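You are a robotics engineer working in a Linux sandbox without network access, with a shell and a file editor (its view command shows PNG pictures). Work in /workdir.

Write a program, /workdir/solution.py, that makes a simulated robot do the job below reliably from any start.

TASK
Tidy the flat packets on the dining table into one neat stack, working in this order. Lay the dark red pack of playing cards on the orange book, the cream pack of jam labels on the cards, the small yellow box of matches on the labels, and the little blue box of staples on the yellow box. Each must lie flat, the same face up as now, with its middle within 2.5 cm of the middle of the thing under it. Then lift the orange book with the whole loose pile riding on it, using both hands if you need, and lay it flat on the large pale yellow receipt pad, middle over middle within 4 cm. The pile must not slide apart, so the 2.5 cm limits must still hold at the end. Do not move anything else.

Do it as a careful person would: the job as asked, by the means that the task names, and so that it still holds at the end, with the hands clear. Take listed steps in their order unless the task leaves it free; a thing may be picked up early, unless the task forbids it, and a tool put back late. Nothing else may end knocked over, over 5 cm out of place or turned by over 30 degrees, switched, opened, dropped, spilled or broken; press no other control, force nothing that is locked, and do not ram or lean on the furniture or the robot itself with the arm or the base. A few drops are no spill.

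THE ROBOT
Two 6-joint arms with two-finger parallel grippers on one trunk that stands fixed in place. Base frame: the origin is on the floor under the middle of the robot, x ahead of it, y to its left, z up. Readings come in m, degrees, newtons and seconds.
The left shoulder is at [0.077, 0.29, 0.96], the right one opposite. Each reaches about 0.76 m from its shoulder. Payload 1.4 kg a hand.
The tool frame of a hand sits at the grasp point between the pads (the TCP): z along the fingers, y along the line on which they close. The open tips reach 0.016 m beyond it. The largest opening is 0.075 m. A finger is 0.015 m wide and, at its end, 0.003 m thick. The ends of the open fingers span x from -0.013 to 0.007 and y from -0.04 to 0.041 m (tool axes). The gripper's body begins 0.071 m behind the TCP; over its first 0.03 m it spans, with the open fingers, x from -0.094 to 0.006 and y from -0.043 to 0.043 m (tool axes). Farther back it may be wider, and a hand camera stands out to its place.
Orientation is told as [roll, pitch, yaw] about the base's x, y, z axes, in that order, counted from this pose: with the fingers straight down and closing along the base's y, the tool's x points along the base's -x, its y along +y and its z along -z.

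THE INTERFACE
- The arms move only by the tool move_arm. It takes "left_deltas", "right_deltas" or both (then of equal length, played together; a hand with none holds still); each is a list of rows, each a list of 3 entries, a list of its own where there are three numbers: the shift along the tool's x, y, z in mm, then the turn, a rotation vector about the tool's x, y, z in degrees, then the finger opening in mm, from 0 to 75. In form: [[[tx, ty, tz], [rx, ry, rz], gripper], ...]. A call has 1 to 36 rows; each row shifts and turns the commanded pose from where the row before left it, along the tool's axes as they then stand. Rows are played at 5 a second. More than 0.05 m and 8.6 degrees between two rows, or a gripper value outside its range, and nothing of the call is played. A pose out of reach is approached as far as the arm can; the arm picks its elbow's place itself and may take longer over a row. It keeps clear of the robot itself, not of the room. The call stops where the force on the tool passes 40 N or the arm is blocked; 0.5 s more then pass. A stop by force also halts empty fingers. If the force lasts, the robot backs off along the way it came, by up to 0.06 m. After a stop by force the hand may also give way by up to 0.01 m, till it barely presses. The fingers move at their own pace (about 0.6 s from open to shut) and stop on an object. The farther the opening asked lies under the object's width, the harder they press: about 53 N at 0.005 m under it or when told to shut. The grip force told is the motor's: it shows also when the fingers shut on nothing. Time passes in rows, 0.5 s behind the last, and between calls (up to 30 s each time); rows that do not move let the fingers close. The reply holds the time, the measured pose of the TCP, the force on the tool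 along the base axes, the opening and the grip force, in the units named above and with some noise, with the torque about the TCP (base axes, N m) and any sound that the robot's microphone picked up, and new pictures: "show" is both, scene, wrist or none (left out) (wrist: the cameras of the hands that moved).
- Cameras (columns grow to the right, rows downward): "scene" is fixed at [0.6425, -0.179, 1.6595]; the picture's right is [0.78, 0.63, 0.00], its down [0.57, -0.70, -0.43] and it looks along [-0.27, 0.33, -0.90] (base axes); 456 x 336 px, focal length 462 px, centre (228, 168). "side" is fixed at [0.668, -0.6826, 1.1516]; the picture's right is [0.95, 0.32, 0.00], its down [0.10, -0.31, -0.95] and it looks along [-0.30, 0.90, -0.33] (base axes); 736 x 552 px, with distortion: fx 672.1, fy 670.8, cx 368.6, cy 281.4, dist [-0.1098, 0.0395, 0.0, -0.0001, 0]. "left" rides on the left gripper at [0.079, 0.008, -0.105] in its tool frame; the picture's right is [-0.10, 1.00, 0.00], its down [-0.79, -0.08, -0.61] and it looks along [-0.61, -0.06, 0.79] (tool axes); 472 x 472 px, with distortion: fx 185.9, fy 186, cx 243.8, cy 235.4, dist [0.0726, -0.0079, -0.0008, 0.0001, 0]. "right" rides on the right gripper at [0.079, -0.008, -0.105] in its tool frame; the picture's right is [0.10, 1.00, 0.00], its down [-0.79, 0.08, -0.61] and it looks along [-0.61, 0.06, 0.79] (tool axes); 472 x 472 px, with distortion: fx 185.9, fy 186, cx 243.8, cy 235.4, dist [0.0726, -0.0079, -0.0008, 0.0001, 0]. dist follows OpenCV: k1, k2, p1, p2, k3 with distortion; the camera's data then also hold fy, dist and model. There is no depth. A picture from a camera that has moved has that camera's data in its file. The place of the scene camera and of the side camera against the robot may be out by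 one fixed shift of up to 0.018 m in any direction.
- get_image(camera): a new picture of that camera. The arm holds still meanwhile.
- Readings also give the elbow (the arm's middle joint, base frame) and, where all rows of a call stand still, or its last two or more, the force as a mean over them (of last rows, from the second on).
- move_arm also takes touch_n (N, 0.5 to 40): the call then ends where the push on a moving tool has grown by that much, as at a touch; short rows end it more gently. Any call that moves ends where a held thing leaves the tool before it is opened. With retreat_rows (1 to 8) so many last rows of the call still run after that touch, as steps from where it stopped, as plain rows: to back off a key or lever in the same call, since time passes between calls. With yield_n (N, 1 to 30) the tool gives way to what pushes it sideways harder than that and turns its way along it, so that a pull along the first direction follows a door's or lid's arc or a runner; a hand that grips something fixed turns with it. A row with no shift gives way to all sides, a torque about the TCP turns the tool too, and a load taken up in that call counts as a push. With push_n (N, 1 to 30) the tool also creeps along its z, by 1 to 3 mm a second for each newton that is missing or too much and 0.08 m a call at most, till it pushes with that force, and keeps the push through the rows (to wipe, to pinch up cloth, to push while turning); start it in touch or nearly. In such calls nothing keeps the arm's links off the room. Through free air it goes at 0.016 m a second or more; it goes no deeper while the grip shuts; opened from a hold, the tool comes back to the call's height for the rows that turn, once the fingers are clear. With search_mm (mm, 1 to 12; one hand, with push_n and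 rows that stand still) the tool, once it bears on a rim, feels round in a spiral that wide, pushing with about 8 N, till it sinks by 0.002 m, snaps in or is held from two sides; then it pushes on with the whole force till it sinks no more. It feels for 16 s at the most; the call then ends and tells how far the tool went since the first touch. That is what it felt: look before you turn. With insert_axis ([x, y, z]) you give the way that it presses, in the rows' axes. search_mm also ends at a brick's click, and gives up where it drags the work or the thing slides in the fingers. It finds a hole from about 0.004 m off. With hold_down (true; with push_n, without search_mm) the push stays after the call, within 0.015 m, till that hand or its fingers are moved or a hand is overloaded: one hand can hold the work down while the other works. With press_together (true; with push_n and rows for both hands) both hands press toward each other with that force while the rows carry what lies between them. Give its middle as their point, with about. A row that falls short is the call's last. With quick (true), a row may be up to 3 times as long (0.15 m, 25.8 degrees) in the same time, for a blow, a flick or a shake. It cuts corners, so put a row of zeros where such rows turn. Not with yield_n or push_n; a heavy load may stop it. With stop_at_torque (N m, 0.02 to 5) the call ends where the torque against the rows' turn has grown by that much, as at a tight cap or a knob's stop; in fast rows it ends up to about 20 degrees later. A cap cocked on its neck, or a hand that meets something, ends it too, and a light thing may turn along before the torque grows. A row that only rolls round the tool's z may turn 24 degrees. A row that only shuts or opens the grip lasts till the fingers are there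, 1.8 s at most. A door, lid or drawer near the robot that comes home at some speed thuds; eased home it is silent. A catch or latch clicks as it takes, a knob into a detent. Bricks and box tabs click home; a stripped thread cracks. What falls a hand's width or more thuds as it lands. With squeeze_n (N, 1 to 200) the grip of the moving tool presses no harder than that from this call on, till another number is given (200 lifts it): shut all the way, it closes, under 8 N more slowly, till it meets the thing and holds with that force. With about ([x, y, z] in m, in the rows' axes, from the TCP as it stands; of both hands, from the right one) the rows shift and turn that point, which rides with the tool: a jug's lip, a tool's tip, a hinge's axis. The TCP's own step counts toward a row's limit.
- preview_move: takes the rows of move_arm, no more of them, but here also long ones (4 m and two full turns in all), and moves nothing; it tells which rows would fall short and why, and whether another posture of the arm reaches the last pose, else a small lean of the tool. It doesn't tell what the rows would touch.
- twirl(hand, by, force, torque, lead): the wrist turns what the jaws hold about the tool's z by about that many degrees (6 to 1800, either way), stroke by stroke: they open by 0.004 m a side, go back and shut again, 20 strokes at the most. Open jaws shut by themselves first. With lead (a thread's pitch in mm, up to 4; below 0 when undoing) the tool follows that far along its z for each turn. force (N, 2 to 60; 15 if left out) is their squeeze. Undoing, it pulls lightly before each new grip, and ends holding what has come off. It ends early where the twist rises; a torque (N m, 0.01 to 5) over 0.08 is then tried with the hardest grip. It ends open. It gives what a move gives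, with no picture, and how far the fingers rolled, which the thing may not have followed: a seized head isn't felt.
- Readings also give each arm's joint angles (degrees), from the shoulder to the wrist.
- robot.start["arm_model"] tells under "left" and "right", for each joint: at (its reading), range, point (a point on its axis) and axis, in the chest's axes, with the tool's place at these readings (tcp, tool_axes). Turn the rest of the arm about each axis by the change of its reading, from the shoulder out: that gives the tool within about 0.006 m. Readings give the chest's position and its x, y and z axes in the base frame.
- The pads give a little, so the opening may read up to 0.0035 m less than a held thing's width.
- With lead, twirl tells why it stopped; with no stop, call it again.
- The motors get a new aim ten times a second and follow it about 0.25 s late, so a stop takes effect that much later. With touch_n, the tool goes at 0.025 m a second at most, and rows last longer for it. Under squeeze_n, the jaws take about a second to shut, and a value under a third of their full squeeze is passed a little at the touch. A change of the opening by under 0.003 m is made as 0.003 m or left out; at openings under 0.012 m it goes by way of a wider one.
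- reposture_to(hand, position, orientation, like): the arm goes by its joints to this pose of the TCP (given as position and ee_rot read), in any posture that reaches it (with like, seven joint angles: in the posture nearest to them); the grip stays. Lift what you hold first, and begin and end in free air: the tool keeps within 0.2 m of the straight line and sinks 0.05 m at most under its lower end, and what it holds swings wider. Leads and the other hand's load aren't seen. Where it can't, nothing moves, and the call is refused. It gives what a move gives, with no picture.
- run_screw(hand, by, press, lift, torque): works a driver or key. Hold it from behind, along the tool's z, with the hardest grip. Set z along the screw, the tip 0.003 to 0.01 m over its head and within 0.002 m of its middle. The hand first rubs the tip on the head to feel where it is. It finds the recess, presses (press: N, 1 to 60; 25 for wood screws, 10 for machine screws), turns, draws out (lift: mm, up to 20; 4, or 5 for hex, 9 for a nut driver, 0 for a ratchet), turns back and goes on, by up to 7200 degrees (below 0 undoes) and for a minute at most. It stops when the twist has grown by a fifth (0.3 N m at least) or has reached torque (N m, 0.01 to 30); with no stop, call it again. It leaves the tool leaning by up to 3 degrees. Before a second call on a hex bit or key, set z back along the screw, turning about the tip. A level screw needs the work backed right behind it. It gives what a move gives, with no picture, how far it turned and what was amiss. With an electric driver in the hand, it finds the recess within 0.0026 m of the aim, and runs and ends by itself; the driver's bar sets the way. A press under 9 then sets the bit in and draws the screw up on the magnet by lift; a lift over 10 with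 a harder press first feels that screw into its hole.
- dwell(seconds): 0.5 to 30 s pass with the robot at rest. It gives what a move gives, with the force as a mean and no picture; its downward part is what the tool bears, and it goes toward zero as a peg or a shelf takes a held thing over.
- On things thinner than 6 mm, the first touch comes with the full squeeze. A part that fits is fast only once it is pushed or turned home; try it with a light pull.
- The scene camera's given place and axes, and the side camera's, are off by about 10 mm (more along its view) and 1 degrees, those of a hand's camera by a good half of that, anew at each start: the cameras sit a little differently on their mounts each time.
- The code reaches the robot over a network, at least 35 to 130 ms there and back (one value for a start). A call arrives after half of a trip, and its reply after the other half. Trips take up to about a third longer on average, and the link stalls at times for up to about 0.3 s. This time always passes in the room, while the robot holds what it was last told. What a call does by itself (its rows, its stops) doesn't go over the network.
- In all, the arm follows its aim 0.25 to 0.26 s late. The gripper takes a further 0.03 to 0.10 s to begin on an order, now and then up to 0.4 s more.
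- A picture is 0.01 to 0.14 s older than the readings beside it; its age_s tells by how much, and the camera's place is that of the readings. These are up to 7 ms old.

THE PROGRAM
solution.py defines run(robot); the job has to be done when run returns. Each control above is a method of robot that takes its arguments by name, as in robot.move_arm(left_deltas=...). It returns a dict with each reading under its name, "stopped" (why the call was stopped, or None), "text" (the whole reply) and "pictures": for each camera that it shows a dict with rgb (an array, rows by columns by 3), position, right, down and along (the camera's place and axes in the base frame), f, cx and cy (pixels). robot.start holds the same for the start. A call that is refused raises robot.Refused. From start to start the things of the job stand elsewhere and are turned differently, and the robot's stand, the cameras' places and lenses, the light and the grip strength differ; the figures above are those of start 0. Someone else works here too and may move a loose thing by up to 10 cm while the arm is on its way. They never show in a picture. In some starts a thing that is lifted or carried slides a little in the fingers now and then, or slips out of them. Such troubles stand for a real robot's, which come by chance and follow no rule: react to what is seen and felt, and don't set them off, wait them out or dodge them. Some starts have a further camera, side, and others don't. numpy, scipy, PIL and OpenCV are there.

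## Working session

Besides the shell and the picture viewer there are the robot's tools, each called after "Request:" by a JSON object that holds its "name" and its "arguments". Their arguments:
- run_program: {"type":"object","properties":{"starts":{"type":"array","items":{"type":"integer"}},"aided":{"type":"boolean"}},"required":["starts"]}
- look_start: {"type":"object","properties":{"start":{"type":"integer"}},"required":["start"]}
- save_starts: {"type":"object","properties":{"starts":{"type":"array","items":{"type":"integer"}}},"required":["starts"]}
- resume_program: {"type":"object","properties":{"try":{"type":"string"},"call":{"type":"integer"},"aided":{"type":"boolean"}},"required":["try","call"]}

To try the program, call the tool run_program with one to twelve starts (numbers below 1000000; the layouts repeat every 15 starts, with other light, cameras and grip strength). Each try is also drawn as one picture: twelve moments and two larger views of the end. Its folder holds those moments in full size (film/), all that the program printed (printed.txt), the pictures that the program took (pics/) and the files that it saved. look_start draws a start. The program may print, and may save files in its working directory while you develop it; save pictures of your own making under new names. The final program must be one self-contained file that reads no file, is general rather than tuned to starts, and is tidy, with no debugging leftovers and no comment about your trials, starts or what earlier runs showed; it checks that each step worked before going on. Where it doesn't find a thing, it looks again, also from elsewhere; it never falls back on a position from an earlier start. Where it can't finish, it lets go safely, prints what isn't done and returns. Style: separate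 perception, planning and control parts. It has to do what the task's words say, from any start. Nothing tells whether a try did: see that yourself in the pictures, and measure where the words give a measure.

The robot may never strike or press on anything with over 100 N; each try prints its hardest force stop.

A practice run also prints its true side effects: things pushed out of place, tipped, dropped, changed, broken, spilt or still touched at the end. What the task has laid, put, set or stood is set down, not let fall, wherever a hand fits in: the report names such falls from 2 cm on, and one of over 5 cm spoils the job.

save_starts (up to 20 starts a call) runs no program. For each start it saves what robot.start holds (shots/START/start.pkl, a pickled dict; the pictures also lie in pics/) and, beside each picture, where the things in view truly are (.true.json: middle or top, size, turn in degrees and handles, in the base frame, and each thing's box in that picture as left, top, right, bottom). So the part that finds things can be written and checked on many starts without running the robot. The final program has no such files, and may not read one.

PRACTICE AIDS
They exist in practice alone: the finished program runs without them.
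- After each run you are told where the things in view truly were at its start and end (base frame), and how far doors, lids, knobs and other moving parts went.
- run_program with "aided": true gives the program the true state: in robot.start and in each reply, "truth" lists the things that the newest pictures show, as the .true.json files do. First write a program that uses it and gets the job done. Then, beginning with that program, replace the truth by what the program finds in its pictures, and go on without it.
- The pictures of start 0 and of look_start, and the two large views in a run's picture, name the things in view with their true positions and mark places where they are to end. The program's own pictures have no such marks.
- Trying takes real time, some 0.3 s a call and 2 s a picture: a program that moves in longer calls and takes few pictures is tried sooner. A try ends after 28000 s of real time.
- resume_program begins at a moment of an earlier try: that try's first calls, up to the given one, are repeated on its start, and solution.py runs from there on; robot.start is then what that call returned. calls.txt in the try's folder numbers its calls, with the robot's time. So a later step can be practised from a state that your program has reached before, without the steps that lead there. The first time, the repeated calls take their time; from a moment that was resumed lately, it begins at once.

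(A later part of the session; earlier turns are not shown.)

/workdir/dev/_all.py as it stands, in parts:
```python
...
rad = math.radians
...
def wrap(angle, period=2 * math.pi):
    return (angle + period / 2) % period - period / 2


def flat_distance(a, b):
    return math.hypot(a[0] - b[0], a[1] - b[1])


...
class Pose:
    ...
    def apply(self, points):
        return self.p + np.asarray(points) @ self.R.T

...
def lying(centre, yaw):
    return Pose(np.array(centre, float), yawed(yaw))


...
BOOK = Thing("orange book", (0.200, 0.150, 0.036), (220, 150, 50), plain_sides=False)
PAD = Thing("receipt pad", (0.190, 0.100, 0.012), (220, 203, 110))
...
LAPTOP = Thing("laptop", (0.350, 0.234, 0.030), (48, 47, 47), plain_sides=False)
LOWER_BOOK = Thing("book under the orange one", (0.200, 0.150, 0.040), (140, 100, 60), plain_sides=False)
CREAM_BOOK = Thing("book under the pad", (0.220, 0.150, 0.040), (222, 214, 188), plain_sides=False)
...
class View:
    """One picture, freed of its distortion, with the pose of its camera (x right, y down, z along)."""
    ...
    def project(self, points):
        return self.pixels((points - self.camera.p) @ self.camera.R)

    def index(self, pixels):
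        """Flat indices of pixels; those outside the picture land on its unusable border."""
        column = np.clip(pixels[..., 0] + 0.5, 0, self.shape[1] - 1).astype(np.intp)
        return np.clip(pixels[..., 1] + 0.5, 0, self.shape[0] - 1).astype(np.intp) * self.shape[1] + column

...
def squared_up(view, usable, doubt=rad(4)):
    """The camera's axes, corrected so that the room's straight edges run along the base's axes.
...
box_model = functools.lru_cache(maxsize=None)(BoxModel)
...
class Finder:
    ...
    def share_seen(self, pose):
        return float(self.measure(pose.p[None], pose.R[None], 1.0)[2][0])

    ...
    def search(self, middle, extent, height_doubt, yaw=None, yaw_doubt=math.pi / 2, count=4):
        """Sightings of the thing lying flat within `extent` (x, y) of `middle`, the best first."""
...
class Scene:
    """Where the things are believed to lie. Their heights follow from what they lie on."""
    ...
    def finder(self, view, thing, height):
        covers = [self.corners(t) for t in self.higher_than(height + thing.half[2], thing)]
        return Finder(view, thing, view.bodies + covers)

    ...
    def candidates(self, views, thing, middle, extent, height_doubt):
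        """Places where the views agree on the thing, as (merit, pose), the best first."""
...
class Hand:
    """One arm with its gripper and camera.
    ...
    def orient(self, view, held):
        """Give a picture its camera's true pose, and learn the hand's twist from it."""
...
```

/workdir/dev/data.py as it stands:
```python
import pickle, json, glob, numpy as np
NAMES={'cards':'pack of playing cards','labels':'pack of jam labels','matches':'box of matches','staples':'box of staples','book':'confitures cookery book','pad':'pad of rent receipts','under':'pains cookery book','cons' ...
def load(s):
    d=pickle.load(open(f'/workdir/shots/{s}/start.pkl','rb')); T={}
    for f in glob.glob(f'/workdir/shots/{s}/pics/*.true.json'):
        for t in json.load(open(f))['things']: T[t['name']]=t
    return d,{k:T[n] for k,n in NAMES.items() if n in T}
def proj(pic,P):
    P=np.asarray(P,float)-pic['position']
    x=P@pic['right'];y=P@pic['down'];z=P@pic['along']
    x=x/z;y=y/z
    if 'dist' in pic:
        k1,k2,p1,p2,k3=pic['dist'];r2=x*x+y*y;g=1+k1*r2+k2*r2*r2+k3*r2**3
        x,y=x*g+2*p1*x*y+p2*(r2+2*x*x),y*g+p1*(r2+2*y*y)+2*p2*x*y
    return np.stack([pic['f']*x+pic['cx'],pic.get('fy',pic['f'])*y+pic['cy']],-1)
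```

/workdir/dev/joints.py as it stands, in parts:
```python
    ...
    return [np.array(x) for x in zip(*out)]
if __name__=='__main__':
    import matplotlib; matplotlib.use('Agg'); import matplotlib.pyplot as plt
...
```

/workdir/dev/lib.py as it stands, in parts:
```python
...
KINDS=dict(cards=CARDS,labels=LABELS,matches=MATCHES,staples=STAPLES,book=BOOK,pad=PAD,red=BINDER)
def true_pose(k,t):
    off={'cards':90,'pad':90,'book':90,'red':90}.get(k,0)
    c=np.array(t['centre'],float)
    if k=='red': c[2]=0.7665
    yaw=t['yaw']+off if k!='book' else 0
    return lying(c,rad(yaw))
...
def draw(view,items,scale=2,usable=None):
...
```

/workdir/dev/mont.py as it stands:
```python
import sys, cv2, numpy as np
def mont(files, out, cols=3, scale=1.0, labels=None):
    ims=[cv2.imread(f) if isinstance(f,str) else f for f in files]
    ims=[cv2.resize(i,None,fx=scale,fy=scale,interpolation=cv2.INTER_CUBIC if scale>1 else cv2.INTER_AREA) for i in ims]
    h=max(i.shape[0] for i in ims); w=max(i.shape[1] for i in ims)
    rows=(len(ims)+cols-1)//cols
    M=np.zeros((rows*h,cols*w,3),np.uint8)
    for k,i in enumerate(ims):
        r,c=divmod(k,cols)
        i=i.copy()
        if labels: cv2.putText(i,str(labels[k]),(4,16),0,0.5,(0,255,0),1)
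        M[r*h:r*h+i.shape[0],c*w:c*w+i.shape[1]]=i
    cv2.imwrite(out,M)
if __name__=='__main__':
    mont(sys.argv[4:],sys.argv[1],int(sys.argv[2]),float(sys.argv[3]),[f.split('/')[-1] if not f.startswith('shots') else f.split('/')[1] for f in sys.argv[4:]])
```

```bash
cd /workdir/dev; cat >> lib.py <<'E'
import pickle,time
KINDS.update(under=LOWER_BOOK,cons=CREAM_BOOK,laptop=LAPTOP)
def layout(s):
    d,T=load(s%15); by=T['book']['centre'][1]
    P={k:true_pose(k,T[k]) for k in('cards','labels','matches','staples','book','pad')}
    P['under']=lying([0.57,by+0.03,0.77],0); P['cons']=lying([0.64,by+0.22,0.803],rad(2)); P['red']=lying([0.63,by+0.238,0.7665],0); P['laptop']=lying([0.618,by-0.415,0.765],rad(-3))
    return P
def views_of(path):
    rec=pickle.load(open(path,'rb'))
    class R: start=rec[0][2]
    H={s:Hand(R,s) for s in('left','right')}; out=[]
    for i,(n,k,o) in enumerate(rec[1:],1):
        for c,p in (o.get('pictures') or {}).items():
            if c=='scene':
                v=View(p); v.camera=Pose(v.camera.p,squared_up(v,v.usable,rad(1.5))[0])
            elif c in H: H[c].reply=o; v=H[c].orient(View(p),())
            else: continue
            v.name=c; v.call=i; v.reply=o; out.append(v)
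    return out
E
cat > t3.py <<'E'
from lib import *
ims=[]
for s in map(int,sys.argv[1:]):
    V=views_of(f'../runs/007_start{s}/rec.pkl'); P=layout(s)
    for v in V:
        im=draw(v,[],1); im=im[:300] ; cv2.putText(im,str(s),(5,15),0,.5,(0,255,0))
        if v is not V[2] and v is not V[4]: ims.append(im[:,40:420])
mont(ims,'m.png',5)
E
python3 t3.py 0 5 32 51 55
```

```text
(no output)
```

View /workdir/dev/m.png

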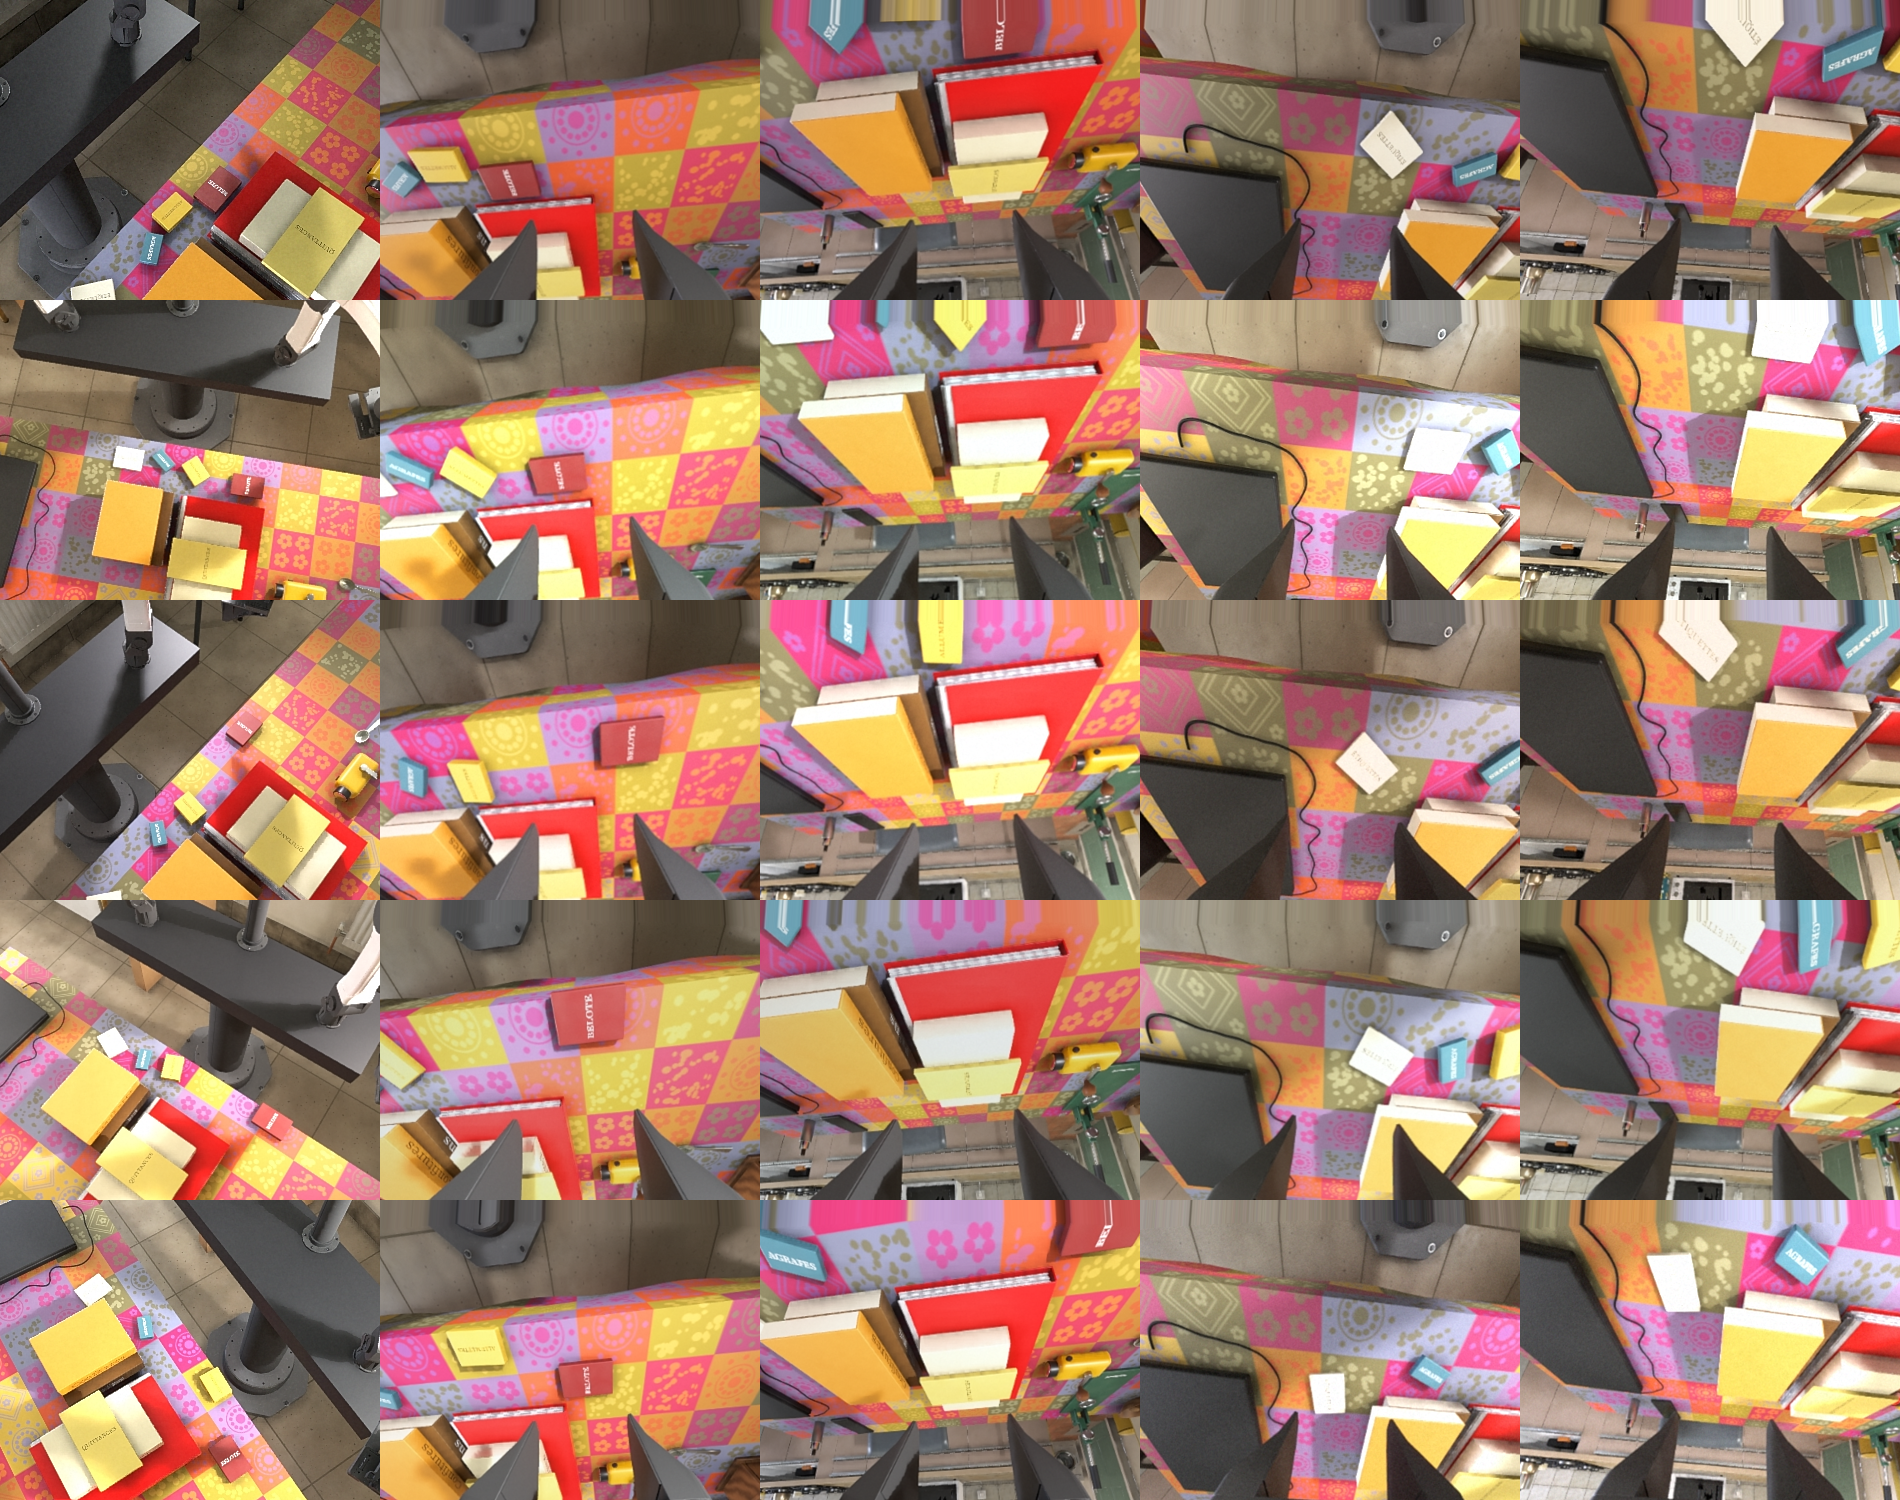

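```bash
cd /workdir/dev; cat > ev2.py <<'E'
from lib import *
import glob,re
from multiprocessing import Pool
ORDER=['book','pad','cons','red','under','laptop','cards','labels','matches','staples']
def one(path):
    s=int(re.search(r'start(\d+)',path).group(1)); V=[v for v in views_of(path) if v.name!='scene'][:int(sys.argv[2])]; P=layout(s); sc=Scene(); out=[]; t0=time.time()
    for k in ORDER:
        th=KINDS[k]; z=P[k].p[2]
        if k in('book','pad'): mid,ext=[0.58,0,z],(0.16,0.36)
        elif k in('cons','red'): mid,ext=[*sc.poses[PAD].p[:2],z],(0.1,0.1)
        elif k=='under': mid,ext=[*sc.poses[BOOK].p[:2],z],(0.08,0.08)
        elif k=='laptop': mid,ext=[0.58,0,z],(0.16,0.7)
        else: mid,ext=[0.44,0.03,z],(0.17,0.48)
        C=sc.candidates(V,th,np.array(mid),ext,0.005)
        ok=[flat_distance(p.p,P[k].p)<0.025 and abs(wrap(p.yaw-P[k].yaw,math.pi))<rad(8) for m,p in C]
        if C: sc.poses[th]=lying([*C[0][1].p[:2],z],C[0][1].yaw)
        cols=[np.median(v.rgb.reshape(-1,3)[v.index(v.project(P[k].apply(box_model(th,36).top)))],0) for v in V if sc.finder(v,th,z).share_seen(P[k])>0.8]
        out.append(dict(s=s,k=k,first=bool(ok and ok[0]),good=max([m for (m,p),o in zip(C,ok) if o],default=0),bad=max([m for (m,p),o in zip(C,ok) if not o],default=0),err=(C[0][1].p-P[k].p) if C else np.zeros(3),dyaw=wrap(C[0][1].yaw-P[k].yaw,math.pi) if C else 0,cols=cols,t=time.time()-t0))
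    return out
if __name__=='__main__':
    R=sum(Pool(2).map(one,sorted(glob.glob(sys.argv[1])),1),[])
    print('time',np.mean([r['t'] for r in R if r['k']=='staples']))
    for k in ORDER:
        rs=[r for r in R if r['k']==k]; E=np.array([r['err'] for r in rs if r['first']]).reshape(-1,3)*1000; cols=sum([r['cols'] for r in rs],[])
        print(k,sum(r['first'] for r in rs),'/',len(rs),'err',E.mean(0).round(1),E.std(0).round(1),'yaw',np.degrees(np.std([r['dyaw'] for r in rs if r['first']])).round(1),'col',np.median(cols,0) if cols else None,'miss',[r['s'] for r in rs if not r['first']])
        print('    good',np.array([r['good'] for r in rs]).round(2)); print('    bad ',np.array([r['bad'] for r in rs]).round(2))
E
export OMP_NUM_THREADS=1; python3 ev2.py '../runs/007_start*/rec.pkl' 6
```

```text
time 30.825165887673695
book 12 / 12 err [-0.4  1.7  1.1] [1.4 3.7 2.8] yaw 0.1 col [251.5 194.5  83. ] miss []
    good [2.18 2.13 2.07 2.11 2.05 1.98 2.   1.83 1.68 2.09 1.88 1.9 ]
    bad  [1.58 1.6  1.6  1.54 1.52 1.45 1.46 1.39 1.29 1.56 1.42 1.39]
pad 12 / 12 err [3.6 1.9 0.1] [2.1 4.2 3.6] yaw 0.1 col [241.5 226.  125. ] miss []
    good [2.05 1.91 1.97 1.98 1.92 2.01 2.05 1.97 2.01 1.96 1.98 1.89]
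    bad  [1.22 1.2  1.06 1.17 1.28 1.11 1.05 1.2  1.27 1.19 1.14 1.24]
cons 12 / 12 err [-0.5  1.   2.5] [2.6 4.2 3.2] yaw 0.1 col None miss []
    good [1.92 1.79 1.76 1.85 1.68 1.61 1.77 1.59 1.66 1.76 1.77 1.6 ]
    bad  [1.36 1.34 1.39 1.35 1.38 1.2  1.15 1.09 1.32 1.28 1.27 1.13]
red 12 / 12 err [ 6.5  6.8 -6.9] [3.3 4.3 5.2] yaw 0.1 col None miss []
    good [1.92 1.89 1.88 2.06 1.86 1.86 1.91 1.97 1.9  1.94 1.95 1.82]
    bad  [1.53 1.53 1.57 1.48 1.55 1.54 1.43 1.5  1.52 1.6  1.59 1.55]
under 12 / 12 err [-0.1  3.9 -1.8] [4.  3.9 2.3] yaw 0.2 col None miss []
    good [1.57 1.42 1.6  1.47 1.24 1.54 1.44 1.6  1.68 1.39 1.19 1.54]
    bad  [1.14 1.15 1.26 1.28 1.   1.39 1.23 1.31 1.03 1.05 1.04 1.36]
laptop 11 / 12 err [ 6.2  7.4 -6. ] [4.9 7.4 4. ] yaw 0.3 col [60.5 61.  56. ] miss [44]
    good [2.03 1.8  1.69 1.93 1.68 1.86 0.   1.94 1.95 1.84 1.86 1.71]
    bad  [1.28 1.25 1.14 1.19 1.24 1.17 1.7  1.19 1.27 1.19 1.2  1.06]
cards 12 / 12 err [ 1.9  2.5 -3.6] [1.4 3.5 2.2] yaw 0.2 col [195.5  87.   84. ] miss []
    good [1.99 1.69 1.74 1.64 2.02 1.72 1.8  1.71 1.83 1.9  1.76 1.78]
    bad  [1.2  1.18 1.14 1.22 1.13 1.21 1.1  1.21 1.09 1.09 1.07 1.39]
labels 12 / 12 err [ 2.9 -1.5 -3.9] [1.7 3.9 1.8] yaw 0.4 col [243.25 239.   227.25] miss []
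    good [2.   2.03 1.96 2.14 2.06 2.11 2.12 2.02 2.01 2.06 2.02 1.85]
    bad  [1.73 1.65 1.46 1.47 1.41 1.41 1.35 1.38 1.69 1.62 1.62 1.36]
matches 12 / 12 err [ 2.   0.6 -3.1] [1.2 3.6 1.5] yaw 0.3 col [253.25 240.25 122.  ] miss []
    good [2.06 1.8  1.99 2.01 2.07 1.9  1.97 1.73 1.75 1.96 1.52 1.91]
    bad  [1.43 1.44 1.42 1.42 1.65 1.3  1.43 1.38 1.37 1.36 1.36 1.28]
staples 12 / 12 err [ 3.  -0.5 -5.3] [1.7 3.8 3. ] yaw 0.6 col [121.25 171.25 182.75] miss []
    good [1.79 1.75 1.79 1.8  1.82 1.72 1.6  1.81 1.81 1.79 1.91 1.59]
    bad  [0.69 0.71 0.   0.72 0.71 0.59 0.81 0.64 0.69 0.8  0.74 0.36]
```

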